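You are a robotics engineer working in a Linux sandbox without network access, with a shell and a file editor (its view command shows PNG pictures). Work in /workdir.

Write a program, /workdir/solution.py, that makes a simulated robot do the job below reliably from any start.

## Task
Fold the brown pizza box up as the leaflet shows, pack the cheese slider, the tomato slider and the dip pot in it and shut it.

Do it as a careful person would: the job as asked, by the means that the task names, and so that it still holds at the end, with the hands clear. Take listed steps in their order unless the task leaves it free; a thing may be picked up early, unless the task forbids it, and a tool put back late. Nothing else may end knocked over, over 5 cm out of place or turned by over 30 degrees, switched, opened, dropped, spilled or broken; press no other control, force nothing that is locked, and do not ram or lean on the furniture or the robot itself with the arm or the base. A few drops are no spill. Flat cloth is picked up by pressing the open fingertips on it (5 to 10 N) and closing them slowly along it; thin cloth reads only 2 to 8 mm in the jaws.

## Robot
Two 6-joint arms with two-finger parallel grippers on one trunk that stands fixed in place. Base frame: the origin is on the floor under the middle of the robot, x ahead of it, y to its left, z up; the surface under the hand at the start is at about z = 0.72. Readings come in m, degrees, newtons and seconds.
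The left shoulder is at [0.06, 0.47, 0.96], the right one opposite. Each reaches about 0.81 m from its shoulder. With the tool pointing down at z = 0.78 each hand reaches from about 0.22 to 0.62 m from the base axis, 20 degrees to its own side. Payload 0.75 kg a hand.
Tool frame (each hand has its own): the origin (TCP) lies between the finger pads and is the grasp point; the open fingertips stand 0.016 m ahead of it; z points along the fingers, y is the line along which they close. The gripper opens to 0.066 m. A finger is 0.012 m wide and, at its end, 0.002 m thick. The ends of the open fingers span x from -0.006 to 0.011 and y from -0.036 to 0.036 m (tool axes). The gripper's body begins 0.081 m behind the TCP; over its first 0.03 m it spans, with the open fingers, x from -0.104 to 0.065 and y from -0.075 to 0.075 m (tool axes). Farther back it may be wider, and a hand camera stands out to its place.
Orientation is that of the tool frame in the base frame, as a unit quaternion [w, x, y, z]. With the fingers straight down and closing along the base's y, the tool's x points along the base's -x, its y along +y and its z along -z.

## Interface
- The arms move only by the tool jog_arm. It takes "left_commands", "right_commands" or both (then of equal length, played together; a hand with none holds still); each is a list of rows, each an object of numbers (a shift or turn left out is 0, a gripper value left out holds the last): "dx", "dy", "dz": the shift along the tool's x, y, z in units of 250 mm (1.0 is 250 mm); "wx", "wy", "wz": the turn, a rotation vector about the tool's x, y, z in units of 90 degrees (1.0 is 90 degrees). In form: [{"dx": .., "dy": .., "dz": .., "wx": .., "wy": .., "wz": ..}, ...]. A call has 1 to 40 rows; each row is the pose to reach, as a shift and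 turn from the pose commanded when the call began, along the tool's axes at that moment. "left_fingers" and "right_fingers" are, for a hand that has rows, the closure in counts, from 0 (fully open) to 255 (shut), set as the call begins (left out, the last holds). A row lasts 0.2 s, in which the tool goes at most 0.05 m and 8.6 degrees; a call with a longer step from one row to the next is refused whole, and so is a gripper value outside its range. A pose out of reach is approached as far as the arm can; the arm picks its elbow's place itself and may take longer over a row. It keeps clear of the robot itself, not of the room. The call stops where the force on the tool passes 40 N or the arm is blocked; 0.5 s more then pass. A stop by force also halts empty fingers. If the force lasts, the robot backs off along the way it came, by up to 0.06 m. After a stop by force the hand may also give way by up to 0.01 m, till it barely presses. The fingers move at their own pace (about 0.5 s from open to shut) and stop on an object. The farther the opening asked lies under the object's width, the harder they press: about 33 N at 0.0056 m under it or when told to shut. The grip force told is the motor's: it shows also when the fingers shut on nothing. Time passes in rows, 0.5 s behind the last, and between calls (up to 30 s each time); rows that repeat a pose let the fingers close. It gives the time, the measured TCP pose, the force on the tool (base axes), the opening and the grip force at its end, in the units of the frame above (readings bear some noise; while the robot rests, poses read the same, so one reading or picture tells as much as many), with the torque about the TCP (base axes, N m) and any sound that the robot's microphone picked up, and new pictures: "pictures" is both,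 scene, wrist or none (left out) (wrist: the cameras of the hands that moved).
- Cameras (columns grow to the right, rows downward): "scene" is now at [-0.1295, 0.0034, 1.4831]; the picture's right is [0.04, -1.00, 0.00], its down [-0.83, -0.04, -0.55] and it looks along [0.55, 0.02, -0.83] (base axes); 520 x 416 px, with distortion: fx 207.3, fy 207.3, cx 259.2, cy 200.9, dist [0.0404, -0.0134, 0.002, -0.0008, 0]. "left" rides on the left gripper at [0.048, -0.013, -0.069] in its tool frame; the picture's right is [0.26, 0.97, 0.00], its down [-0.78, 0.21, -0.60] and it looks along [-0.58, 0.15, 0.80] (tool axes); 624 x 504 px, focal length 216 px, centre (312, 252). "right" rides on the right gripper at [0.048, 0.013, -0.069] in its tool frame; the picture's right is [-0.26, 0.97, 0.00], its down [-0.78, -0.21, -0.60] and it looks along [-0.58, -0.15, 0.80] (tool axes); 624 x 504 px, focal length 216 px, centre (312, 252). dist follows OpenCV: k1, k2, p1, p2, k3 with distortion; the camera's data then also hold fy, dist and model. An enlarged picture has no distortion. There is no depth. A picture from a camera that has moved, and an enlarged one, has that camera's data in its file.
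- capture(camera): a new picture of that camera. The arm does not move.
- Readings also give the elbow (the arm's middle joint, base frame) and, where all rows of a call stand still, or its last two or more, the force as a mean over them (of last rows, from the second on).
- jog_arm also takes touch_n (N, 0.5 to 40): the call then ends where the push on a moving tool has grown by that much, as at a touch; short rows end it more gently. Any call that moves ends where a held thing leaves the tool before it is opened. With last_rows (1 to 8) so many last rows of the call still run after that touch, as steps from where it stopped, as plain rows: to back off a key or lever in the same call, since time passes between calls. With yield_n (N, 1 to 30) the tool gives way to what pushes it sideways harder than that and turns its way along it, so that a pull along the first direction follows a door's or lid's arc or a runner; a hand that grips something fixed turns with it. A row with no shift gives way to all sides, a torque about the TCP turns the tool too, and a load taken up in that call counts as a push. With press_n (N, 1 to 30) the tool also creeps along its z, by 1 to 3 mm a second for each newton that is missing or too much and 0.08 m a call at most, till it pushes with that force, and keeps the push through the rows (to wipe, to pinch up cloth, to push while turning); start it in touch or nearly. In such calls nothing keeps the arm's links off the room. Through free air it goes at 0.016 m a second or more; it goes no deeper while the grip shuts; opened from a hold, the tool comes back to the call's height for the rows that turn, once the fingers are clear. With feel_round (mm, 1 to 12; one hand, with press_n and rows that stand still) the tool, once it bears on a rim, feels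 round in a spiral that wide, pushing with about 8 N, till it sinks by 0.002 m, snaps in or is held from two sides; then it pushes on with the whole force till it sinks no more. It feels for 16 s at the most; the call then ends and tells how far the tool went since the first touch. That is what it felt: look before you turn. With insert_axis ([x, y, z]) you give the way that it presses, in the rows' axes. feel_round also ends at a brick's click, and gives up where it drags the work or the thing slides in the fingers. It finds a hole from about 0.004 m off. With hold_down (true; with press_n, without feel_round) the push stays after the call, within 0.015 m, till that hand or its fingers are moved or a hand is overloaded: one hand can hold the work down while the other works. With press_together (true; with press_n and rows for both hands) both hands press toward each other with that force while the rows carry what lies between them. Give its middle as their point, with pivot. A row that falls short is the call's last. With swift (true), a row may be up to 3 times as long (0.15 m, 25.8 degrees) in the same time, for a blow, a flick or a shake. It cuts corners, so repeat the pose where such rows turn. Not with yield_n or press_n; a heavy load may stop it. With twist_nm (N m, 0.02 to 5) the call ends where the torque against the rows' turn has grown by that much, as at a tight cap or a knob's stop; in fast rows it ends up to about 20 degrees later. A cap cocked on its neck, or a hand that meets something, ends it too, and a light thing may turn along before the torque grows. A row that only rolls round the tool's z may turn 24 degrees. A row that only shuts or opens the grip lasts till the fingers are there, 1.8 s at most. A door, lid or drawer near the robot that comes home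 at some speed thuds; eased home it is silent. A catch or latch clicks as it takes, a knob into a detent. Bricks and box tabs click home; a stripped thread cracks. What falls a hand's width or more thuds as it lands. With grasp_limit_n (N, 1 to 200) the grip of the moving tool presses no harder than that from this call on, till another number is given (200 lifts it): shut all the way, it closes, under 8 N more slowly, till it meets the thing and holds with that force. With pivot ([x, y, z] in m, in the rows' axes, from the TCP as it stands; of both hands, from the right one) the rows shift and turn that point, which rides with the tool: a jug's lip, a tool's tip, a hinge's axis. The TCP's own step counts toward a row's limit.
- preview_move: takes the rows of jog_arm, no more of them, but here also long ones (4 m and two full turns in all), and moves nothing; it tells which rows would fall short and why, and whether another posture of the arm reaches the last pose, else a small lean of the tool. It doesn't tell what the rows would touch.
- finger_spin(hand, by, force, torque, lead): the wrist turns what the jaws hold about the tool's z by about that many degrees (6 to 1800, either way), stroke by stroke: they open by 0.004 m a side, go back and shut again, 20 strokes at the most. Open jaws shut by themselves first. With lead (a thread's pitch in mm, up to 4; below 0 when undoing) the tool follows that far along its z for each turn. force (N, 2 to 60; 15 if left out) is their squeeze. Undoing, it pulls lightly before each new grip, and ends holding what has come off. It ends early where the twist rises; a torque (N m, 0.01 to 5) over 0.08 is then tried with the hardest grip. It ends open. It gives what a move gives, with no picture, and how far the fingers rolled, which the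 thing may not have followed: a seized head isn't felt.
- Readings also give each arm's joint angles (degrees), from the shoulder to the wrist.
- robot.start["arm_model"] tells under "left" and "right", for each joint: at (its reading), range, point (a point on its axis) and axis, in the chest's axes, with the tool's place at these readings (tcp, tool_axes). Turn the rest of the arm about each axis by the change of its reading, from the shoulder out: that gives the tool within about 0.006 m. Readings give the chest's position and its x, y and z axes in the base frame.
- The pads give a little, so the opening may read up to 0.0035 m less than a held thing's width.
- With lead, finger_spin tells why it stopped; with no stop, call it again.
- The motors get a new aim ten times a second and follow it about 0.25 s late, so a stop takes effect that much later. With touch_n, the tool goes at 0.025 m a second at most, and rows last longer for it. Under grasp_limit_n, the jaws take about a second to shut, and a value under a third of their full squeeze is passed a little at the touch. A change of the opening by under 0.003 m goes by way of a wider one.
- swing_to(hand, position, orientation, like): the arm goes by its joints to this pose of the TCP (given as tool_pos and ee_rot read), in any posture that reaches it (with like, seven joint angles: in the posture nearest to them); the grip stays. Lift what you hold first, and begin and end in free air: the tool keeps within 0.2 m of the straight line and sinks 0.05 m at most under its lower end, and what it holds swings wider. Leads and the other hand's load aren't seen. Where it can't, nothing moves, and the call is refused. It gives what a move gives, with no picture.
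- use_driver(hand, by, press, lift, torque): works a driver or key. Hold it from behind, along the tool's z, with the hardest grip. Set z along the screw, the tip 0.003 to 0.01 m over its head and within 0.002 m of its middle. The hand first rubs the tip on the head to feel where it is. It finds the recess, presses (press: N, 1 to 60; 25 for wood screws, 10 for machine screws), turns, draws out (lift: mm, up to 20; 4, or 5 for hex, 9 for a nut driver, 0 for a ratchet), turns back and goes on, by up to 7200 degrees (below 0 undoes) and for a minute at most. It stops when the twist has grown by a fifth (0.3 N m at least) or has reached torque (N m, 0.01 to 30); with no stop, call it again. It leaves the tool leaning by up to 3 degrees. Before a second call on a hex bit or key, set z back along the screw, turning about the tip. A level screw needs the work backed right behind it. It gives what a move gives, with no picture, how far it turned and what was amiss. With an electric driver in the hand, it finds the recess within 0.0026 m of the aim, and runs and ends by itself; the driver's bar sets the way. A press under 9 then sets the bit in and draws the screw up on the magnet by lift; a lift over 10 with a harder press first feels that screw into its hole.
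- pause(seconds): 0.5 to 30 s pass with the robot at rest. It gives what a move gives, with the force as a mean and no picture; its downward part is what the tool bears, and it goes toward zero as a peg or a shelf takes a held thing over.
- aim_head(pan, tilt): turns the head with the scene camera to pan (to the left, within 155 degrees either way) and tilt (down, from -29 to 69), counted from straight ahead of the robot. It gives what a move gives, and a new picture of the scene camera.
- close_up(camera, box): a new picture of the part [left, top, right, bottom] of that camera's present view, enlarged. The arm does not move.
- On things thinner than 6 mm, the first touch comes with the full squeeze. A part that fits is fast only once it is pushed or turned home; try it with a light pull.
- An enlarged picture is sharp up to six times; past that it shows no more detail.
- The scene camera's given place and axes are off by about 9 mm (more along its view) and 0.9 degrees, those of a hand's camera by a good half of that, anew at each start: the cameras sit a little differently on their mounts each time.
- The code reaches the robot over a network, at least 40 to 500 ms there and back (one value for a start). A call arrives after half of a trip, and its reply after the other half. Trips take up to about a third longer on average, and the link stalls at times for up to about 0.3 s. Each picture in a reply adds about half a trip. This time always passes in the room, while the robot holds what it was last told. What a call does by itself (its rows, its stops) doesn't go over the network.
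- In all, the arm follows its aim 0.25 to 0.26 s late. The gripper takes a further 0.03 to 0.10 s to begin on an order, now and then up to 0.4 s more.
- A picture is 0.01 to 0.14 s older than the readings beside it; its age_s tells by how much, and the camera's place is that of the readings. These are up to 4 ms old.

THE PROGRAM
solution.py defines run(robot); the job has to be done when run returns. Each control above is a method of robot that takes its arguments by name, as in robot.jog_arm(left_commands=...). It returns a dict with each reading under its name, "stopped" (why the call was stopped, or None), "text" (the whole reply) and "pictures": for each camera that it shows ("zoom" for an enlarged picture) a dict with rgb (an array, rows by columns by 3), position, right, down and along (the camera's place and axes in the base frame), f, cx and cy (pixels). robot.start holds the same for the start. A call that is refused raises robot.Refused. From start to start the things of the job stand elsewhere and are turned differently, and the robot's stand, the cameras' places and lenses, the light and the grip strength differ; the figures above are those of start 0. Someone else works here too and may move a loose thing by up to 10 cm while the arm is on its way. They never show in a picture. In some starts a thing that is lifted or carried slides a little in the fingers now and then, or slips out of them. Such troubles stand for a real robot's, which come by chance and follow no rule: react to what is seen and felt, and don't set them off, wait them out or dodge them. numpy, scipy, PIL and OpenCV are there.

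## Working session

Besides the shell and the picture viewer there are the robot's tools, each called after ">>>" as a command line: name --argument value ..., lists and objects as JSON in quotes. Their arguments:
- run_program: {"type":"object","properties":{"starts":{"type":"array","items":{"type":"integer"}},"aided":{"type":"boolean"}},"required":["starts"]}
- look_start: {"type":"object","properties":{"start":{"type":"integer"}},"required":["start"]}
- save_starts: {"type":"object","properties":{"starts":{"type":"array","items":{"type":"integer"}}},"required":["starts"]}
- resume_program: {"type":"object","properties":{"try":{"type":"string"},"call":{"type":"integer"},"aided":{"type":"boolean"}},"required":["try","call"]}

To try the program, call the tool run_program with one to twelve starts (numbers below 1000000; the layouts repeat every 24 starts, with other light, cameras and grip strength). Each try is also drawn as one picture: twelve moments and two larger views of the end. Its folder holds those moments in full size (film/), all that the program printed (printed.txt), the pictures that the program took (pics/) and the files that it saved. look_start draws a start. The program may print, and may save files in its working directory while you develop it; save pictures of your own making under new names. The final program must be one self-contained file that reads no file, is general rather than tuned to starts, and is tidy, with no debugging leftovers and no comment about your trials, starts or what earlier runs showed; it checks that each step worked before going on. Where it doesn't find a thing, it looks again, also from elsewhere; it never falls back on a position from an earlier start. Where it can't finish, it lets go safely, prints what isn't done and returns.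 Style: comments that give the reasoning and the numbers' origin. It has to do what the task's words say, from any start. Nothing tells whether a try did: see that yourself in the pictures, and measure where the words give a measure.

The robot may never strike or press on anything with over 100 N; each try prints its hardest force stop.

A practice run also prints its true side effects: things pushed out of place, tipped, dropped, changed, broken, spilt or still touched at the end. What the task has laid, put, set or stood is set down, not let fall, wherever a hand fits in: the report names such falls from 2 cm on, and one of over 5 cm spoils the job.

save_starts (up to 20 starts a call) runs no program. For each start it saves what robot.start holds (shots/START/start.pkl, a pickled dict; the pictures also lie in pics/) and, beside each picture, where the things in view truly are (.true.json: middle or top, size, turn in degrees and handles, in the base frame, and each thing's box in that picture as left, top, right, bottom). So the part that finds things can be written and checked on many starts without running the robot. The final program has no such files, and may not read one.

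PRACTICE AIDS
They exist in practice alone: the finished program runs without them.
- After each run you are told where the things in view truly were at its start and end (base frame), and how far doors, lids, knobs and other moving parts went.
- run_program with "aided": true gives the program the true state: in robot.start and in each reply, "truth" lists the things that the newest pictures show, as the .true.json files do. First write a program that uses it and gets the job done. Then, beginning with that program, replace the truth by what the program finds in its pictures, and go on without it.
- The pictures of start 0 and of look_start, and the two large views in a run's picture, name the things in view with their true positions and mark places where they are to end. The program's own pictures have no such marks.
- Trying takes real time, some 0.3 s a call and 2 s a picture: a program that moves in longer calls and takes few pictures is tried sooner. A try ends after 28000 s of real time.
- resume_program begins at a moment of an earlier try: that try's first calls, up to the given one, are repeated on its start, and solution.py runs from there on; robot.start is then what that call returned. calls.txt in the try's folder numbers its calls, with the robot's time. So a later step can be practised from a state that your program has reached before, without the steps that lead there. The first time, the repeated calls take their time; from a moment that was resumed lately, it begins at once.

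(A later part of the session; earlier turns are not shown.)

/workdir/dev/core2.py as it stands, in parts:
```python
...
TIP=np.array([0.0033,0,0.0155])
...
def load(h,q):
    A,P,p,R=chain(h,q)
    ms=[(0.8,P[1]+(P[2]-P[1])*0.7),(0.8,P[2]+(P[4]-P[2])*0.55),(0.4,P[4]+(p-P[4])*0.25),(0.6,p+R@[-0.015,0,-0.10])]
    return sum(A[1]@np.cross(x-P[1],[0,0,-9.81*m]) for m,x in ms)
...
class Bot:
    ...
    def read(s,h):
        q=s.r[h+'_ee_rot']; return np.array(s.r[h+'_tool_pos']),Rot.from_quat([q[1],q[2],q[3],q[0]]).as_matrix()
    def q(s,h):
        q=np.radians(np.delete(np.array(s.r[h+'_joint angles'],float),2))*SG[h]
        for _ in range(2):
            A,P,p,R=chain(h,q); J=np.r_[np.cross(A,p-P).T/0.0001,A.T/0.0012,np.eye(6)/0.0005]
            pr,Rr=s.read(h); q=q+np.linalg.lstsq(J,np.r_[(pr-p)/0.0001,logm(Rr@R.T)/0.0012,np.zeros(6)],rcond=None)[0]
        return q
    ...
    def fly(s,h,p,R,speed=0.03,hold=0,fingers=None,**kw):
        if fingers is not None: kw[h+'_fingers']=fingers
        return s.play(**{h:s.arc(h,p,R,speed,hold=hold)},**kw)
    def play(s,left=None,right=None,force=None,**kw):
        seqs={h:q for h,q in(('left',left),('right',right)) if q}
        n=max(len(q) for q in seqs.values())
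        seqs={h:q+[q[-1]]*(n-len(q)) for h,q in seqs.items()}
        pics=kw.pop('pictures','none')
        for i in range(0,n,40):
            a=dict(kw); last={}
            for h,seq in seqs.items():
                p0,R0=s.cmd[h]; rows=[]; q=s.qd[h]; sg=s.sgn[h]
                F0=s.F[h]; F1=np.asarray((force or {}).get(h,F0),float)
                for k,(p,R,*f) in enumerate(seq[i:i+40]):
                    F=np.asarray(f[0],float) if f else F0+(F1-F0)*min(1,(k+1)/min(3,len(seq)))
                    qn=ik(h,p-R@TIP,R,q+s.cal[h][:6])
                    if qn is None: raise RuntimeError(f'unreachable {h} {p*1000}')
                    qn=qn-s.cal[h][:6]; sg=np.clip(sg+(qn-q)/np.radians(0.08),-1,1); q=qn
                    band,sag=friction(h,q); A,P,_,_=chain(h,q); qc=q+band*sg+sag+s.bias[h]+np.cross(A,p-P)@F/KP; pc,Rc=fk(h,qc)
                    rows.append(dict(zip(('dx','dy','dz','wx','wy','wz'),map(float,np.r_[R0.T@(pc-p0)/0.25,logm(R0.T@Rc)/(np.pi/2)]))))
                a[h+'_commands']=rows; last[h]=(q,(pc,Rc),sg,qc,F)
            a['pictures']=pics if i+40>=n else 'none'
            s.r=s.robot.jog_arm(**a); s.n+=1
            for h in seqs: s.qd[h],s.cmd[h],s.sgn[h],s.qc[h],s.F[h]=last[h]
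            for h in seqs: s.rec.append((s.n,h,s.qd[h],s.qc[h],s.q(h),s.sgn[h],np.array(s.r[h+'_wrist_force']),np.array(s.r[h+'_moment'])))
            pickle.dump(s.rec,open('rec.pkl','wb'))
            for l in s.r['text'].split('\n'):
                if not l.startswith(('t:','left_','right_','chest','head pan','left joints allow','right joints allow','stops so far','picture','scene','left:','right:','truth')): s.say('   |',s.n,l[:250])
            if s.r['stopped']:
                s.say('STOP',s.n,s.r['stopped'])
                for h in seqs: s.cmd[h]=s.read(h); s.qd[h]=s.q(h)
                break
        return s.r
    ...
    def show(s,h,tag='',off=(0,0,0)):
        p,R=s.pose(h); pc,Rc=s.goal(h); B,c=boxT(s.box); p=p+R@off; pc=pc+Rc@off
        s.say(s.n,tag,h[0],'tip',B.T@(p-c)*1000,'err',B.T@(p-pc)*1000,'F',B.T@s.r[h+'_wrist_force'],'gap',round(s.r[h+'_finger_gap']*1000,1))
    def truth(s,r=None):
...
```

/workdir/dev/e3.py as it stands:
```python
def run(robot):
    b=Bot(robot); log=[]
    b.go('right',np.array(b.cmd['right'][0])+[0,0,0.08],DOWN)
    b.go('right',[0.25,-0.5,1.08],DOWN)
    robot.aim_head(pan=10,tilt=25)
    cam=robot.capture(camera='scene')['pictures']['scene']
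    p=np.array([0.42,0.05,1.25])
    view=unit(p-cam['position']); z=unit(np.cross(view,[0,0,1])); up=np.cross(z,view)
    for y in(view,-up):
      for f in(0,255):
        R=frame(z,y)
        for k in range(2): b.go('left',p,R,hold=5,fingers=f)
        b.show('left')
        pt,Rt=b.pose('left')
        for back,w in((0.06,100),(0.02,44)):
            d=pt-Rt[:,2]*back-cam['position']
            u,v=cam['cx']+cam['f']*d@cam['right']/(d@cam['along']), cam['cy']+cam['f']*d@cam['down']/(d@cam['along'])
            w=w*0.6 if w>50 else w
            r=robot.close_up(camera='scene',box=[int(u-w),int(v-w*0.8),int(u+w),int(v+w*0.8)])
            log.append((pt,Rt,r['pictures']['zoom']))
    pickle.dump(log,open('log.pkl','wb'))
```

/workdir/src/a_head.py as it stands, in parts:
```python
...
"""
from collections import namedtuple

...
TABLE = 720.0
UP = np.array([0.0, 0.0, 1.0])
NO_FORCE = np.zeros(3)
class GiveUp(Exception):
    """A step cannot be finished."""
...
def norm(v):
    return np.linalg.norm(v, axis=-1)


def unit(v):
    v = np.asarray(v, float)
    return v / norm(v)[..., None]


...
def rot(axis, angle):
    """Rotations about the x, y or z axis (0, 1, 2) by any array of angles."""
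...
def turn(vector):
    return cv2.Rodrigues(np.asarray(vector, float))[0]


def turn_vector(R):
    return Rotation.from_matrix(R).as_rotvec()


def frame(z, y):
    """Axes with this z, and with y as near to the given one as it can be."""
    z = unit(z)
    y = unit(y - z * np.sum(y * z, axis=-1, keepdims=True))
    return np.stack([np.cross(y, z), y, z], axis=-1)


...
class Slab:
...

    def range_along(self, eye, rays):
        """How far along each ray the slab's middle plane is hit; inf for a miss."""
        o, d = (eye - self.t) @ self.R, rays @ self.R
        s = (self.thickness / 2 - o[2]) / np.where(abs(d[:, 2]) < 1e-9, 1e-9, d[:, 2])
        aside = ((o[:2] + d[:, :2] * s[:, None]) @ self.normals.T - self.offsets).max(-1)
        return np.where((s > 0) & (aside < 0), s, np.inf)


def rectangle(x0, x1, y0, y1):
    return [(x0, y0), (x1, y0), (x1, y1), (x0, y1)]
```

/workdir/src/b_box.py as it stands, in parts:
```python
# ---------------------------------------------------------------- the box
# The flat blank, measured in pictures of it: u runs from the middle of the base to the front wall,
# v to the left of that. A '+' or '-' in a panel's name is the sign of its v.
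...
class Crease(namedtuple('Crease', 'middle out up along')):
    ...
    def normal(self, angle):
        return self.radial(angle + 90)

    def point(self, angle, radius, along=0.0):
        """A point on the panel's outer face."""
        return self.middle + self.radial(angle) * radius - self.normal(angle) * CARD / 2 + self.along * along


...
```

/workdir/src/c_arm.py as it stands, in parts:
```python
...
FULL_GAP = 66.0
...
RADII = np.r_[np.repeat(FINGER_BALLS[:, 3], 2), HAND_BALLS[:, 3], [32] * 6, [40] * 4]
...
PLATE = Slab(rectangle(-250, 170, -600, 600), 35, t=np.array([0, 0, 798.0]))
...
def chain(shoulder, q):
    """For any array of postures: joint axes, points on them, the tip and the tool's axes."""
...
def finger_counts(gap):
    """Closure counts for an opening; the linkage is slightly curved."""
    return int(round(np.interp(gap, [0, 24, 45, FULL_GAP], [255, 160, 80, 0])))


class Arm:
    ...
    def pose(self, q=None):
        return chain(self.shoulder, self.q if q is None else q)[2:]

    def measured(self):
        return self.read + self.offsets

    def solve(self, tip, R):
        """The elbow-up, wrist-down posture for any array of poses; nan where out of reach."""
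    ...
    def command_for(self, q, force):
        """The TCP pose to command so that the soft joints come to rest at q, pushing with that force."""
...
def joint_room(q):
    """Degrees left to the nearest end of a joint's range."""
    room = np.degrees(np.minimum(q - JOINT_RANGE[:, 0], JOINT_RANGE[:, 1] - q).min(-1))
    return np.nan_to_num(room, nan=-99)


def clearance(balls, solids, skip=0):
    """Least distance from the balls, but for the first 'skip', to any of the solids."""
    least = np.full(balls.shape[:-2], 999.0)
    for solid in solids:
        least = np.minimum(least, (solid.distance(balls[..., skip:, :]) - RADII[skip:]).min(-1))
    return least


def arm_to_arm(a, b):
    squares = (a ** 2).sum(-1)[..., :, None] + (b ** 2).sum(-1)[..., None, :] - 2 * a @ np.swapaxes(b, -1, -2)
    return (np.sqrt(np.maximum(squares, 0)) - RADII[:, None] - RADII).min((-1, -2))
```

```bash
cd /workdir/src && python3 - <<'E'
s=open('a_head.py').read()
i=s.index('    def range_along'); j=s.index('def rectangle')
s=s[:i]+'''    def range_along(self, eye, rays):
        """How far each ray from the eye goes before it enters the slab; inf for a miss."""
        normals = np.r_[np.c_[self.normals, 0 * self.offsets], [UP, -UP]]
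        room = np.r_[self.offsets, self.thickness, 0] - normals @ ((eye - self.t) @ self.R)
        rate = rays @ self.R @ normals.T
        crossing = room / np.where(abs(rate) < 1e-9, 1e-9, rate)
        enters = np.where(rate <= -1e-9, crossing, 0).max(-1)
        leaves = np.where(rate > -1e-9, crossing, np.inf).min(-1)
        return np.where(enters < leaves, enters, np.inf)


'''+s[j:]
s=s.replace('from collections import namedtuple','import heapq\nfrom collections import namedtuple')
open('a_head.py','w').write(s)
E
cat > d_motion.py <<'E'
# ---------------------------------------------------------------- moving

Plan = namedtuple('Plan', 'score arm R index q balls')


def tilted(toward, lean, side, roll=0.0):
    """Tool axes with the wrist leaning 'toward' and to the left of that; at roll 0 the jaws close that way."""
    across = np.cross(UP, toward)
    z = -unit(UP + np.multiply.outer(np.tan(np.radians(lean)), toward)
              + np.multiply.outer(np.tan(np.radians(side)), across))
    return frame(z, np.cross(z, across)) @ rot(2, np.radians(roll))


def resting_height(R):
    """How far above a level surface the middle of the tilted 10 x 4 mm tip is when it touches."""
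    return 4.9 * abs(R[..., 2, 0]) + 2 * abs(R[..., 2, 1])


class Mover:
    """Plays paths on the robot and finds paths that keep clear of the room and the other arm."""

    def __init__(self, robot):
        self.robot = robot
        self.left, self.right = self.arms = Arm('left'), Arm('right')
        self.rng = np.random.default_rng(0)
        self.box = None
        self.things = {}        # everything on the table but the box, as slabs
        self.heard = ''
        self.take(robot.start)
        for arm in self.arms:
            arm.q, arm.sent = arm.measured(), self.tool_reading(arm)

    def other(self, arm):
        return self.right if arm is self.left else self.left

    def tool_reading(self, arm):
        w, x, y, z = self.reply[arm.name + '_ee_rot']
        return np.array(self.reply[arm.name + '_tool_pos']) * 1000, Rotation.from_quat([x, y, z, w]).as_matrix()

    def opening(self, arm):
        return self.reply[arm.name + '_finger_gap'] * 1000

    def take(self, reply):
        """Note a reply. Joint readings are rounded to 0.1 degrees, so the finer tool reading sharpens them."""
        self.reply = reply
        self.heard += reply['text']
        for arm in self.arms:
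            q = np.radians(np.delete(reply[arm.name + '_joint angles'], 2)) * arm.signs
            p, R = self.tool_reading(arm)
            axes, points, tip, R_joints = chain(arm.shoulder, q)
            tcp = tip - R_joints @ TIP
            rates = np.r_[np.cross(axes, tcp - points).T / 0.1, axes.T / 0.0012, np.eye(6) / 0.0005]
            misses = np.r_[(p - tcp) / 0.1, turn_vector(R @ R_joints.T) / 0.0012, np.zeros(6)]
            arm.read = q + np.linalg.lstsq(rates, misses, rcond=None)[0]
        return reply

    def play(self, paths, gaps=None, **options):
        """Run lists of (posture, force), one row each, on one or both arms. False if the robot stopped them."""
        count = max(len(path) for path in paths.values())
        poses = {}
        for arm, path in paths.items():
            poses[arm] = [arm.sent]
            for q, force in path + path[-1:] * (count - len(path)):
                axes, points, tip, _ = chain(arm.shoulder, q)
                shift = q - arm.q + np.cross(axes, (tip - points) / 1000) @ (force - arm.force) / STIFFNESS
                arm.sliding = np.clip(arm.sliding + shift / np.radians(0.08), -1, 1)
                arm.q, arm.force = q, force
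                poses[arm].append(arm.command_for(q, force))
        rows = {arm: [] for arm in paths}
        for k in range(count):      # a row may go 50 mm and 8.6 degrees at most
            steps = {arm: (seq[k + 1][0] - seq[k][0], turn_vector(seq[k][1].T @ seq[k + 1][1]))
                     for arm, seq in poses.items()}
            parts = int(max(max(norm(d) / 48, np.degrees(norm(w)) / 8.4) for d, w in steps.values())) + 1
            for arm, (d, w) in steps.items():
                p, R = poses[arm][k]
                rows[arm] += [(p + d * i / parts, R @ turn(w * i / parts)) for i in range(1, parts + 1)]
        for arm, gap in (gaps or {}).items():
            arm.gap = gap
            options[arm.name + '_fingers'] = finger_counts(gap)
        for first in range(0, len(rows[arm]), 40):
            for arm in paths:
                p0, R0 = arm.sent
                options[arm.name + '_commands'] = [
                    dict(zip(('dx', 'dy', 'dz', 'wx', 'wy', 'wz'),
                             np.r_[(p - p0) @ R0 / 250, turn_vector(R0.T @ R) / (np.pi / 2)].tolist()))
                    for p, R in rows[arm][first:first + 40]]
                arm.sent = rows[arm][first:first + 40][-1]
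            if self.take(self.robot.jog_arm(**options))['stopped']:
                for arm in paths:
                    arm.q, arm.sent, arm.force = arm.measured(), self.tool_reading(arm), NO_FORCE
                return False
        return True

    def straight(self, arm, ways):
        """Rows that take the tip through the ways in straight lines."""
        (tip, R), force, rows = arm.pose(), arm.force, []
        for way in ways:
            w = turn_vector(R.T @ way.R)
            count = max(1, int(np.ceil(max(norm(way.tip - tip) / way.step, np.degrees(norm(w)) / 6,
                                           norm(way.force - force) / 6) - 1e-6)))
            for f in np.arange(1, count + 1) / count:
                q = arm.solve(tip + (way.tip - tip) * f, R @ turn(w * f))
                if joint_room(q) < -9 or abs(q - (rows[-1][0] if rows else arm.q)).max() > 1:
                    raise GiveUp(f'the {arm.name} arm cannot follow its path')
                rows.append((q, force + (way.force - force) * f))
            tip, R, force = way.tip, way.R, way.force
        return rows

    def move(self, arm, *ways, gap=None, rest=0, **options):
        """Move one hand. If the other presses on the box, it leans against half of the sideways push."""
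        rows = self.straight(arm, ways or [Way(*arm.pose(), arm.force)])
        paths = {arm: rows + rows[-1:] * rest}
        holder = self.other(arm)
        if holder.force[2] < 0 and any(force.any() for _, force in rows):
            paths[holder] = [(holder.q, np.r_[-force[:2] / 2, holder.force[2]]) for _, force in rows]
        return self.play(paths, None if gap is None else {arm: gap}, **options)

    def settle(self, arm):
        """In free air: put what the arm is off its aim into the next commands."""
        arm.q = arm.measured()
        arm.sent = arm.command_for(arm.q, arm.force)

    def room(self):
        return [PLATE, *self.things.values()]

    def rate(self, arm, R, tips, gap, boxes, touched=(), cost=0.0, keep=30):
        """The best of the orientations R for a stroke whose tip passes tips[:, k] while the box is boxes[k].

        The fingers may touch the named panels and come down to the table; all else should stay 25 mm off.
        """
        q = arm.solve(tips, R[:, None])
        room = joint_room(q).min(1)
        smooth = abs(np.diff(q, axis=1, prepend=q[:, :1])).max((1, 2)) < 1.5
        index = np.flatnonzero((room > 0) & smooth)
        q, cost = q[index], np.broadcast_to(cost, len(R))[index]
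        balls = arm.balls(q, gap)
        clear = np.minimum(clearance(balls, self.room()), clearance(balls, [TABLE_TOP], FINGER_COUNT)).min(1)
        for k, box in enumerate(boxes):
            at = balls[:, min(k, q.shape[1] - 1)]
            clear = np.minimum(clear, clearance(at, box.solids(), FINGER_COUNT))
            clear = np.minimum(clear, clearance(at, box.solids(*touched), 2) + 10)
        score = (np.minimum(clear, 25) + 3 * np.minimum(clear - 10, 0) + 0.5 * np.minimum(room[index], 15)
                 - cost - 1.5 * abs(q[:, 0] - arm.q).max(1))
        return [Plan(score[i], arm, R[index[i]], index[i], q[i], balls[i]) for i in np.argsort(-score)[:keep]]

    @staticmethod
    def pair(first, second):
        """The best two plans, one of each list, that also keep the arms apart."""
        best = -np.inf, None, None
        for a in first:
            for b in second:
                if a.score + b.score + 30 > best[0]:
                    apart = arm_to_arm(a.balls[:, None], b.balls).min()
                    score = a.score + b.score + min(apart, 30) + 3 * min(apart - 15, 0)
                    if score > best[0]:
                        best = score, a, b
        return best

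    def free_space(self, arm, q, gap):
        balls = arm.balls(q, gap)
        solids = self.room() + [TABLE_TOP] + (self.box.solids() if self.box else [])
        return np.minimum(clearance(balls, solids), arm_to_arm(balls, self.other(arm).balls()) - 5)

    def route(self, arm, goal, gap):
        """Postures from here to the goal with straight, free joint moves between them; None if none is found."""
        nodes = [arm.q, goal]
        for q in (arm.q, goal):
            tip, R = arm.pose(q)
            home = unit((arm.shoulder - tip) * [1, 1, 0])
            nodes += [arm.solve(tip + shift, R) for d in (25, 60, 130)
                      for shift in (UP * d, -R[:, 2] * d, (UP + home) * d)]
            spread = tip + UP * 130 + home * 60 + self.rng.normal(0, 70, (25, 3))
            nodes += list(arm.solve(spread, Rotation.from_rotvec(self.rng.normal(0, 0.3, (25, 3))).as_matrix() @ R))
        nodes = np.array(nodes[:2] + [q for q in nodes[2:] if joint_room(q) > 0])
        tips, space = arm.pose(nodes)[0], self.free_space(arm, nodes, gap)

        def length(i, j):
            return max(norm(tips[i] - tips[j]) / 45, np.degrees(abs(nodes[i] - nodes[j]).max()) / 8)

        def free(i, j):
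            f = np.linspace(0, 1, int(3 * length(i, j)) + 3)
            wanted = np.minimum(20, np.minimum(space[i] + 12 * f * length(i, j) / 4,
                                               space[j] + 12 * (1 - f) * length(i, j) / 4) - 2)
            return (self.free_space(arm, nodes[i] + f[:, None] * (nodes[j] - nodes[i]), gap) > wanted).all()

        queue, done = [(0.0, 0.0, [0])], set()
        while queue:
            _, so_far, path = heapq.heappop(queue)
            if path[-1] in done or (len(path) > 1 and not free(*path[-2:])):
                continue
            if path[-1] == 1:
                return nodes[path]
            done.add(path[-1])
            for j in range(len(nodes)):
                if j not in done and (j == 1 or space[j] > 15):
                    total = so_far + length(path[-1], j) + 1
                    heapq.heappush(queue, (total + length(j, 1), total, path + [j]))
        return None

    def fly(self, arm, tip, R, gap=None, **options):
        """Take a free hand to a pose, sending the other one out of the way if it has to."""
        goal = arm.solve(tip, R)
        if joint_room(goal) < -9:
            raise GiveUp(f'a place is out of reach of the {arm.name} arm')
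        other, widest = self.other(arm), max(arm.gap, gap or 0)
        crowded = arm_to_arm(arm.balls(goal, widest), other.balls()) < 30 and not other.force.any()
        postures = None if crowded else self.route(arm, goal, widest)
        if postures is None and not other.force.any() and norm(other.pose()[0] - self.parking(other)) > 30:
            self.park(other)
        if postures is None:
            postures = self.route(arm, goal, widest)
        if postures is None:
            raise GiveUp(f'no free way for the {arm.name} arm')
        rows = []
        for a, b in zip(postures, postures[1:]):
            tips, axes = arm.pose(a + np.linspace(0, 1, 11)[:, None] * (b - a))
            turns = np.degrees(norm(turn_vector(np.swapaxes(axes[:-1], 1, 2) @ axes[1:])))
            count = int(10 * max(norm(np.diff(tips, axis=0)).max() / 40, turns.max() / 7.5)) + 1
            rows += [(a + (b - a) * f, NO_FORCE) for f in np.r_[np.arange(1, count + 1) / count, 1]]
        if not self.play({arm: rows}, None if gap is None else {arm: gap}, **options):
            raise GiveUp(f'the {arm.name} arm was stopped on its way')
        self.settle(arm)

    @staticmethod
    def parking(arm):
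        """Well above the table and off to the arm's own side."""
        return np.array([300.0, arm.shoulder[1] * 0.75, 1060.0])

    def park(self, arm):
        R = tilted(np.array([0.0, 1.0, 0.0]), np.zeros(12), np.zeros(12), np.arange(12) * 30.0)
        tips = np.broadcast_to(self.parking(arm), (12, 1, 3))
        self.fly(arm, self.parking(arm), self.rate(arm, R, tips, arm.gap, [])[0].R)


E
```

```text
(no output)
```

```bash
cd /workdir/src && cat > e_vision.py <<'E'
# ---------------------------------------------------------------- seeing

def sample(image, pixels):
    return map_coordinates(image, [pixels[..., 1] - 0.5, pixels[..., 0] - 0.5], order=1, mode='nearest')


def edge_samples(spacing=6.0):
    """Points along all panels' rims, on both faces: panel number, place in the flat blank, direction."""
    found = []
    for number, panel in enumerate(PANELS.values()):
        corners = np.array(panel.corners, float)
        for a, b in zip(corners, np.roll(corners, -1, axis=0)):
            for d in np.arange(3, norm(b - a) - 2, spacing):
                found += [(number, *(a + unit(b - a) * d), z, *unit(b - a), 0) for z in (0, CARD)]
    found = np.array(found)
    return found[:, 0].astype(int), found[:, 1:4], found[:, 4:]


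RIM_PANEL, RIM_POINT, RIM_RUN = edge_samples()


def rim_points(box, index=slice(None), shift=0.0):
    R, t = (np.array([getattr(slab, key) for slab in box.slabs.values()])[RIM_PANEL[index]] for key in 'Rt')
    return np.einsum('nij,nj->ni', R, RIM_POINT[index] + shift * RIM_RUN[index]) + t


def finger_outline():
    """Points and directions along the edges of the open fingers that the hand's camera sees against the room."""
    points, runs = [], []
    for s in (1, -1):
        near, far = np.array([8.2, s * (FULL_GAP / 2 + 1.5), TIP[2]]), np.array([-1.6, s * FULL_GAP / 2, TIP[2]])
        flank, face = np.array([0.2, s * 0.45, -1]), np.array([-0.35, s * 0.1, -1])
        for a, b in ((near + flank * 3, near + flank * 22), (far + [7.8, 0, 0], far + [1.5, 0, 0]),
                     (far + face * 3, far + face * 30)):
            points += [a + (b - a) * f for f in np.linspace(0, 1, 8)]
            runs += [unit(b - a)] * 8
    return np.array(points), np.array(runs)


class View:
    """A picture, its camera, and the robot's own parts that may hide things in it."""

    def __init__(self, picture, arm, balls):
        self.arm, self.balls = arm, balls
        self.read = arm and arm.read
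        self.told = (np.column_stack([picture[key] for key in ('right', 'down', 'along')]),
                     np.array(picture['position']) * 1000)
        self.R, self.eye = self.told
        self.focal = np.array([picture['f'], picture.get('fy', picture['f'])])
        self.centre = np.array([picture['cx'], picture['cy']])
        self.lens = picture.get('dist')
        self.rgb = cv2.GaussianBlur(picture['rgb'].astype(np.float32), (0, 0), 0.7)
        self.grey = self.rgb.mean(-1)
        # Red minus blue over the sum: tells brown card from the grey table whatever the shading.
        self.warmth = (self.rgb[..., 0] - self.rgb[..., 2]) / (self.rgb.sum(-1) + 30)

    def project(self, points, pose=None):
        R, eye = pose or (self.R, self.eye)
        d = (points - eye) @ R
        p = d[..., :2] / np.maximum(d[..., 2:], 1e-3)
        if self.lens is not None:
            k1, k2, p1, p2, k3 = self.lens
            r2, xy = (p ** 2).sum(-1, keepdims=True), p.prod(-1, keepdims=True)
            p = p * (1 + k1 * r2 + k2 * r2 ** 2 + k3 * r2 ** 3) + 2 * xy * [p1, p2] + (r2 + 2 * p ** 2) * [p2, p1]
        return p * self.focal + self.centre

    def rays(self, pixels):
        p = (pixels - self.centre) / self.focal
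        return unit(np.concatenate([p, np.ones_like(p[..., :1])], -1)) @ self.R.T

    def shows(self, points, border=8):
        """Whether points are in the picture and not behind the robot."""
        pixels, d = self.project(points), points - self.eye
        far, rays = norm(d), unit(d)
        seen = (pixels > border).all(-1) & (pixels < np.array(self.grey.shape[::-1]) - border).all(-1)
        seen &= (d @ self.R[:, 2] > 20) & (PLATE.range_along(self.eye, rays) > far)
        to_balls = self.balls - self.eye
        wide = np.tile(RADII, len(self.balls) // len(RADII)) + 4
        along = rays @ to_balls.T
        hit = (norm(to_balls) ** 2 - along ** 2 < wide ** 2) & (along > 0) & (along < far[..., None])
        return seen & ~(hit & (norm(to_balls) > wide + 8)).any(-1)

    def card_range(self, box, pixels):
        rays = self.rays(pixels)
        return np.min([slab.range_along(self.eye, rays) for slab in box.solids()], axis=0)

    def outline(self, box):
        """Rim samples that should show against something other than card: numbers, pixels, outward normals."""
        index = np.flatnonzero(self.shows(rim_points(box)))
        pixels = self.project(rim_points(box, index))
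        normals = unit(self.project(rim_points(box, index, 1.0)) - pixels + 1e-9)[:, ::-1] * [1, -1]
        plus, minus = (np.isfinite(self.card_range(box, pixels + normals * d)) for d in (0.8, -0.8))
        normals[plus] *= -1
        index, pixels, normals = (a[plus != minus] for a in (index, pixels, normals))
        open_beyond = np.isinf(self.card_range(box, pixels[:, None] + normals[:, None] * [[3], [7]])).all(1)
        return index[open_beyond], pixels[open_beyond], normals[open_beyond]

    def match(self, box, reach):
        """Where the outline really is, searched within 'reach' pixels: numbers, pixels, normals, share found."""
        index, pixels, normals = self.outline(box)
        steps = np.arange(-reach - 3, reach + 3.1, 0.5)
        line = pixels[:, None] + normals[:, None] * steps[:, None]
        warmth, grey = sample(self.warmth, line), sample(self.grey, line)
        # A drop in warmth, but not onto the black of the robot.
        drop = (warmth[:, 4:-8] - warmth[:, 8:-4]) * (np.minimum(grey[:, :-12], grey[:, 12:]) > 45)
        best, rows = drop.argmax(1), np.arange(len(index))
        found = (drop[rows, best] > 0.04) & (best > 0) & (best < drop.shape[1] - 1)
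        best = np.clip(best, 1, drop.shape[1] - 2)
        a, b, c = (drop[rows, best + k] for k in (-1, 0, 1))
        offset = steps[6:-6][best] + 0.5 * np.clip(0.5 * (a - c) / (a - 2 * b + c - 1e-9), -1, 1)
        return index[found], (pixels + normals * offset[:, None])[found], normals[found], len(index)

    def from_above(self, x, y, height):
        """The picture laid onto a level grid, and which cells it shows."""
        points = np.stack(np.broadcast_arrays(x[:, None], y, TABLE + height), -1)
        pixels = self.project(points).astype(np.float32) - 0.5
        return cv2.remap(self.rgb, pixels, None, cv2.INTER_LINEAR), self.shows(points, 2)


def match_fingers(view, grey, mount, reach):
    """Where the dark fingers' outline lies in the mean of a hand's pictures."""
    points, runs = finger_outline()
    pixels = view.project(points, mount)
    normals = unit(view.project(points + runs * 0.1, mount) - pixels)[:, ::-1] * [1, -1]
    inside = np.c_[np.full(len(points), 2.0), np.sign(points[:, 1]) * (FULL_GAP / 2 + 6), np.full(len(points), -4.0)]
    normals *= np.sign(np.sum((pixels - view.project(inside, mount)) * normals, axis=1))[:, None]
    steps = np.arange(-reach - 1, reach + 1.01, 0.25)
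    profile = sample(grey, pixels[:, None] + normals[:, None] * steps[:, None])
    rise = profile[:, 8:] - profile[:, :-8]
    weight = (np.maximum(rise - 0.6 * rise.max(1)[:, None], 0)
              * (abs(np.arange(rise.shape[1]) - rise.argmax(1)[:, None]) < 8))
    offset = weight @ steps[4:-4] / (weight.sum(1) + 1e-9)
    found = rise.max(1) > 20
    return points[found], (pixels + normals * offset[:, None])[found], normals[found]


def find_blank(view):
    """The flat blank's place in a scene picture, by sliding its shape over the card-coloured cells; or None."""
    cell = 4.0
    x, y = np.arange(0, 900, cell), np.arange(-700, 600, cell)
    rgb, shown = view.from_above(x, y, CARD)
    warmth = (rgb[..., 0] - rgb[..., 2]) / (rgb.sum(-1) + 30)
    shown &= rgb.mean(-1) > 60
    warmth -= np.percentile(warmth[shown], 35)          # the bare table sets the light's colour
    vote = np.where((warmth > 0.055) & (warmth < 0.24), 1, -1).astype(np.float32) * shown
    best = 0, None
    for heading in range(0, 360, 3):
        shape = np.zeros((201, 201), np.uint8)
        for panel in PANELS.values():
            corners = np.array(panel.corners) @ rot(2, np.radians(heading))[:2, :2].T / cell + 100
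            cv2.fillConvexPoly(shape, np.round(corners[:, ::-1]).astype(np.int32), 1)
        kernel = 2.0 * shape - cv2.dilate(shape, np.ones((11, 11)))     # card inside, none in a band around
        score = cv2.filter2D(vote, -1, kernel, borderType=cv2.BORDER_CONSTANT)
        i, j = np.unravel_index(score.argmax(), score.shape)
        if score[i, j] > best[0]:
            best = score[i, j], (x[i], y[j], heading)
    return Box(best[1]) if best[0] * cell ** 2 > 40000 else None      # a third of the blank's area at least


# How far off the calibration's unknowns may be: per arm six joints and the camera's turn and place, then
# the scene camera's turn and place.
ARM_DOUBT = np.r_[np.radians([1, 1, 1, 3, 2, 3]), np.radians([0.6] * 3), [5.0] * 3]
DOUBT = np.r_[ARM_DOUBT, ARM_DOUBT, np.radians([1.0] * 3), [9.0] * 3]


class Watcher(Mover):
    """Adds the cameras: calibration, and following the box through its folds."""

    def __init__(self, robot):
        super().__init__(robot)
        self.errors = np.zeros(len(DOUBT))
        for arm in self.arms:
            (R, eye), (p, tool) = View(robot.start['pictures'][arm.name], arm, None).told, self.tool_reading(arm)
            arm.mount = Rotation.from_matrix(tool.T @ R).as_matrix(), (eye - p) @ tool

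    def arm_errors(self, arm, errors):
        return errors[:12] if arm is self.left else errors[12:24]

    def mount(self, arm, errors):
        e = self.arm_errors(arm, errors)
        return turn(e[6:9]) @ arm.mount[0], arm.mount[1] + e[9:]

    def camera(self, view, errors):
        if view.arm is None:
            return turn(errors[24:27]) @ view.told[0], view.told[1] + errors[27:]
        tip, R = view.arm.pose(view.read + self.arm_errors(view.arm, errors)[:6])
        mount_R, mount_p = self.mount(view.arm, errors)
        return R @ mount_R, tip + R @ (mount_p - TIP)

    def view(self, picture, arm=None):
        view = View(picture, arm, np.concatenate([a.balls(a.measured()) for a in self.arms]))
        view.R, view.eye = self.camera(view, self.errors)
        return view

    def hand_view(self, arm):
        return self.view(self.take(self.robot.capture(camera=arm.name))['pictures'][arm.name], arm)

    def scene_view(self):
        return self.view(self.take(self.robot.capture(camera='scene'))['pictures']['scene'])

    def zoom_view(self, around, size=260):
        """An enlarged scene picture of about 'size' mm to each side of a point."""
        scene = self.scene
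        middle, half = scene.project(around), size * scene.focal[0] / norm(around - scene.eye)
        limits = np.clip(np.r_[middle - [half, half * 0.8], middle + [half, half * 0.8]], 0,
                         np.tile(scene.grey.shape[::-1], 2))
        reply = self.take(self.robot.close_up(camera='scene', box=limits.astype(int).tolist()))
        return self.view(reply['pictures']['zoom'])

    def fit(self, views, box, reaches, hinges=(), calibrate=False):
        """Fit the box's place, the named hinges and perhaps the calibration to the outlines in the views.

        Returns the box, the calibration and the share of the outline that lies within 2 pixels.
        """
        count = 3 + len(hinges)
        start = np.r_[box.place, [box.angles[name] for name in hinges], np.zeros(len(DOUBT) * calibrate)]
        doubt = np.r_[20, 20, 3, [10] * len(hinges), DOUBT[:len(DOUBT) * calibrate] / 2]
        x = np.r_[start[:count], self.errors[:len(DOUBT) * calibrate]]
        hands = [[view for view in views if view.arm is arm] for arm in self.arms if calibrate]
        hands = [(group[0], np.mean([view.grey for view in group], axis=0)) for group in hands if group]

        def unpack(x):
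            return (Box(x[:3], box.ground, box.angles | dict(zip(hinges, x[3:count]))),
                    x[count:] if calibrate else self.errors)

        def misses(x):
            guess, errors = unpack(x)
            points = rim_points(guess)
            out = [np.sum((view.project(points[index], self.camera(view, errors) if calibrate else None)
                           - pixels) * normals, axis=1) for view, (index, pixels, normals, _) in zip(views, rims)]
            out += [3 * np.sum((view.project(points, self.mount(view.arm, errors)) - pixels) * normals, axis=1)
                    for (view, _), (points, pixels, normals) in zip(hands, fingers)]
            return np.concatenate(out)

        for reach in reaches:
            guess, errors = unpack(x)
            for view in views:
                view.R, view.eye = self.camera(view, errors)
            rims = [view.match(guess, reach) for view in views]
            fingers = [match_fingers(view, grey, self.mount(view.arm, errors), reach) for view, grey in hands]
            soft = max(0.7, reach / 5)
            for _ in range(4):      # Gauss-Newton with Cauchy weights, so that false edges count for little
                miss = misses(x)
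                slopes = np.array([misses(x + step) - miss for step in np.diag(doubt * 1e-3)]).T / 1e-3
                weighted = slopes.T / (1 + (miss / soft) ** 2)
                x = x - doubt * np.linalg.solve(weighted @ slopes + np.eye(len(x)),
                                                weighted @ miss + (x - start) / doubt)
        matched = sum(len(rim[0]) for rim in rims)
        return *unpack(x), np.sum(abs(misses(x)[:matched]) < 2) / max(60, sum(rim[3] for rim in rims))

    def viewpoints(self, arm, count):
        """Poses with unlike wrist angles from which the hand's camera has the blank in the middle of its picture."""
        n = 3000
        tips = self.box.at(30, 0, 0) + self.rng.uniform([-120, -200, 110], [200, 260, 180], (n, 3))
        R = tilted(unit((arm.shoulder - self.box.at(0, 0)) * [1, 1, 0]), self.rng.uniform(-12, 48, n),
                   self.rng.uniform(-35, 35, n), self.rng.uniform(-180, 180, n))
        q = arm.solve(tips, R)
        eye, look = tips + R @ (arm.mount[1] - TIP), R @ unit([-0.25, 0, 0.95])
        centred = eye + look * ((TABLE - eye[:, 2]) / look[:, 2])[:, None]
        q = q[(joint_room(q) > 5) & (look[:, 2] < -0.6) & (abs(q[:, 5]) < 2.3)
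              & (norm(centred - self.box.at(45, 0)) < 75)]
        q = q[self.free_space(arm, q, FULL_GAP) > 45]
        if len(q) < count:
            raise GiveUp(f'the {arm.name} camera cannot get a look at the blank')
        chosen = [abs(q - arm.q).max(1).argmin()]
        while len(chosen) < count:
            chosen.append(norm((q[:, None] - q[chosen]) * [2, 1, 1, 1, 1, 0.5]).min(1).argmax())
        q = q[chosen][np.argsort(q[chosen, 5])]
        return zip(*arm.pose(q if abs(q[0, 5] - arm.q[5]) < abs(q[-1, 5] - arm.q[5]) else q[::-1]))

    def calibrate(self):
        """The readings are degrees off, the work needs millimetres: use the blank as a calibration target."""
        views = [self.zoom_view(self.box.at(0, 0))]
        for arm in self.arms:
            for tip, R in self.viewpoints(arm, 6):
                self.fly(arm, tip, R)
                views.append(self.hand_view(arm))
            self.park(arm)
        self.box, self.errors, share = self.fit(views, self.box, (40, 28, 18, 10, 5, 3, 3), calibrate=True)
        for arm in self.arms:
            arm.offsets = self.arm_errors(arm, self.errors)[:6]
            self.settle(arm)
        return share


E
sed -i '/least_squares/d' a_head.py; sed -i '/self.mount_error/d' c_arm.py
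cd /workdir; cat > dev/load.py <<'E'
import glob,pickle,json,sys,time
_src=''.join(open(f).read() for f in sorted(glob.glob('/workdir/src/[a-y]_*.py')))
open('/tmp/all.py','w').write(_src); exec(compile(_src,'/tmp/all.py','exec'))
np.set_printoptions(precision=1,suppress=True,linewidth=170)
from PIL import Image
class Still:
    def __init__(s,n): s.start=pickle.load(open(f'/workdir/shots/{n}/start.pkl','rb'))
def truths(n):
    T={}
    for f in glob.glob(f'/workdir/shots/{n}/pics/*.true.json'):
        for t in json.load(open(f))['things']: T.setdefault(t['name'],t)
    return T
E
python3 - <<'E'
exec(open('dev/load.py').read())
L=pickle.load(open('dev/layouts.pkl','rb'))
for n in range(24):
    w=Watcher(Still(n)); t=time.time(); b=find_blank(w.view(w.robot.start['pictures']['scene']))
    print(n,None if b is None else b.place-np.array(L[n]['box'])*[1000,1000,1],round(time.time()-t,2),end=' | ')
E
```

```text
0 [2. 5. 2.] 1.41 | 1 [-8. -5.  1.] 1.31 | 2 [-14.  -1.   0.] 1.39 | 3 [-18.  18.   1.] 1.33 | 4 [2. 9. 3.] 1.43 | 5 [-1. -9. -1.] 1.32 | 6 [-6.  3. -2.] 1.45 | 7 [3. 3. 0.] 1.27 | 8 [10.  1. -2.] 1.48 | 9 [ 9. -3. -1.] 1.21 | 10 [ 7. 24.  1.] 1.45 | 11 [4. 0. 2.] 1.31 | 12 [-5. -1.  0.] 1.37 | 13 [ -1. -26.  -1.] 1.05 | 14 [  0. -16.   1.] 1.42 | 15 [23.  2. -1.] 1.28 | 16 [ 14. -19.   0.] 1.37 | 17 None 1.21 | 18 [16. -5. -2.] 1.35 | 19 [  4. -14.   1.] 1.21 | 20 [-15.  11.  -3.] 1.03 | 21 [-6. -7. -1.] 1.01 | 22 [ 2. 14.  0.] 1.41 | 23 [ 1. 13.  0.] 1.27 | 
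```

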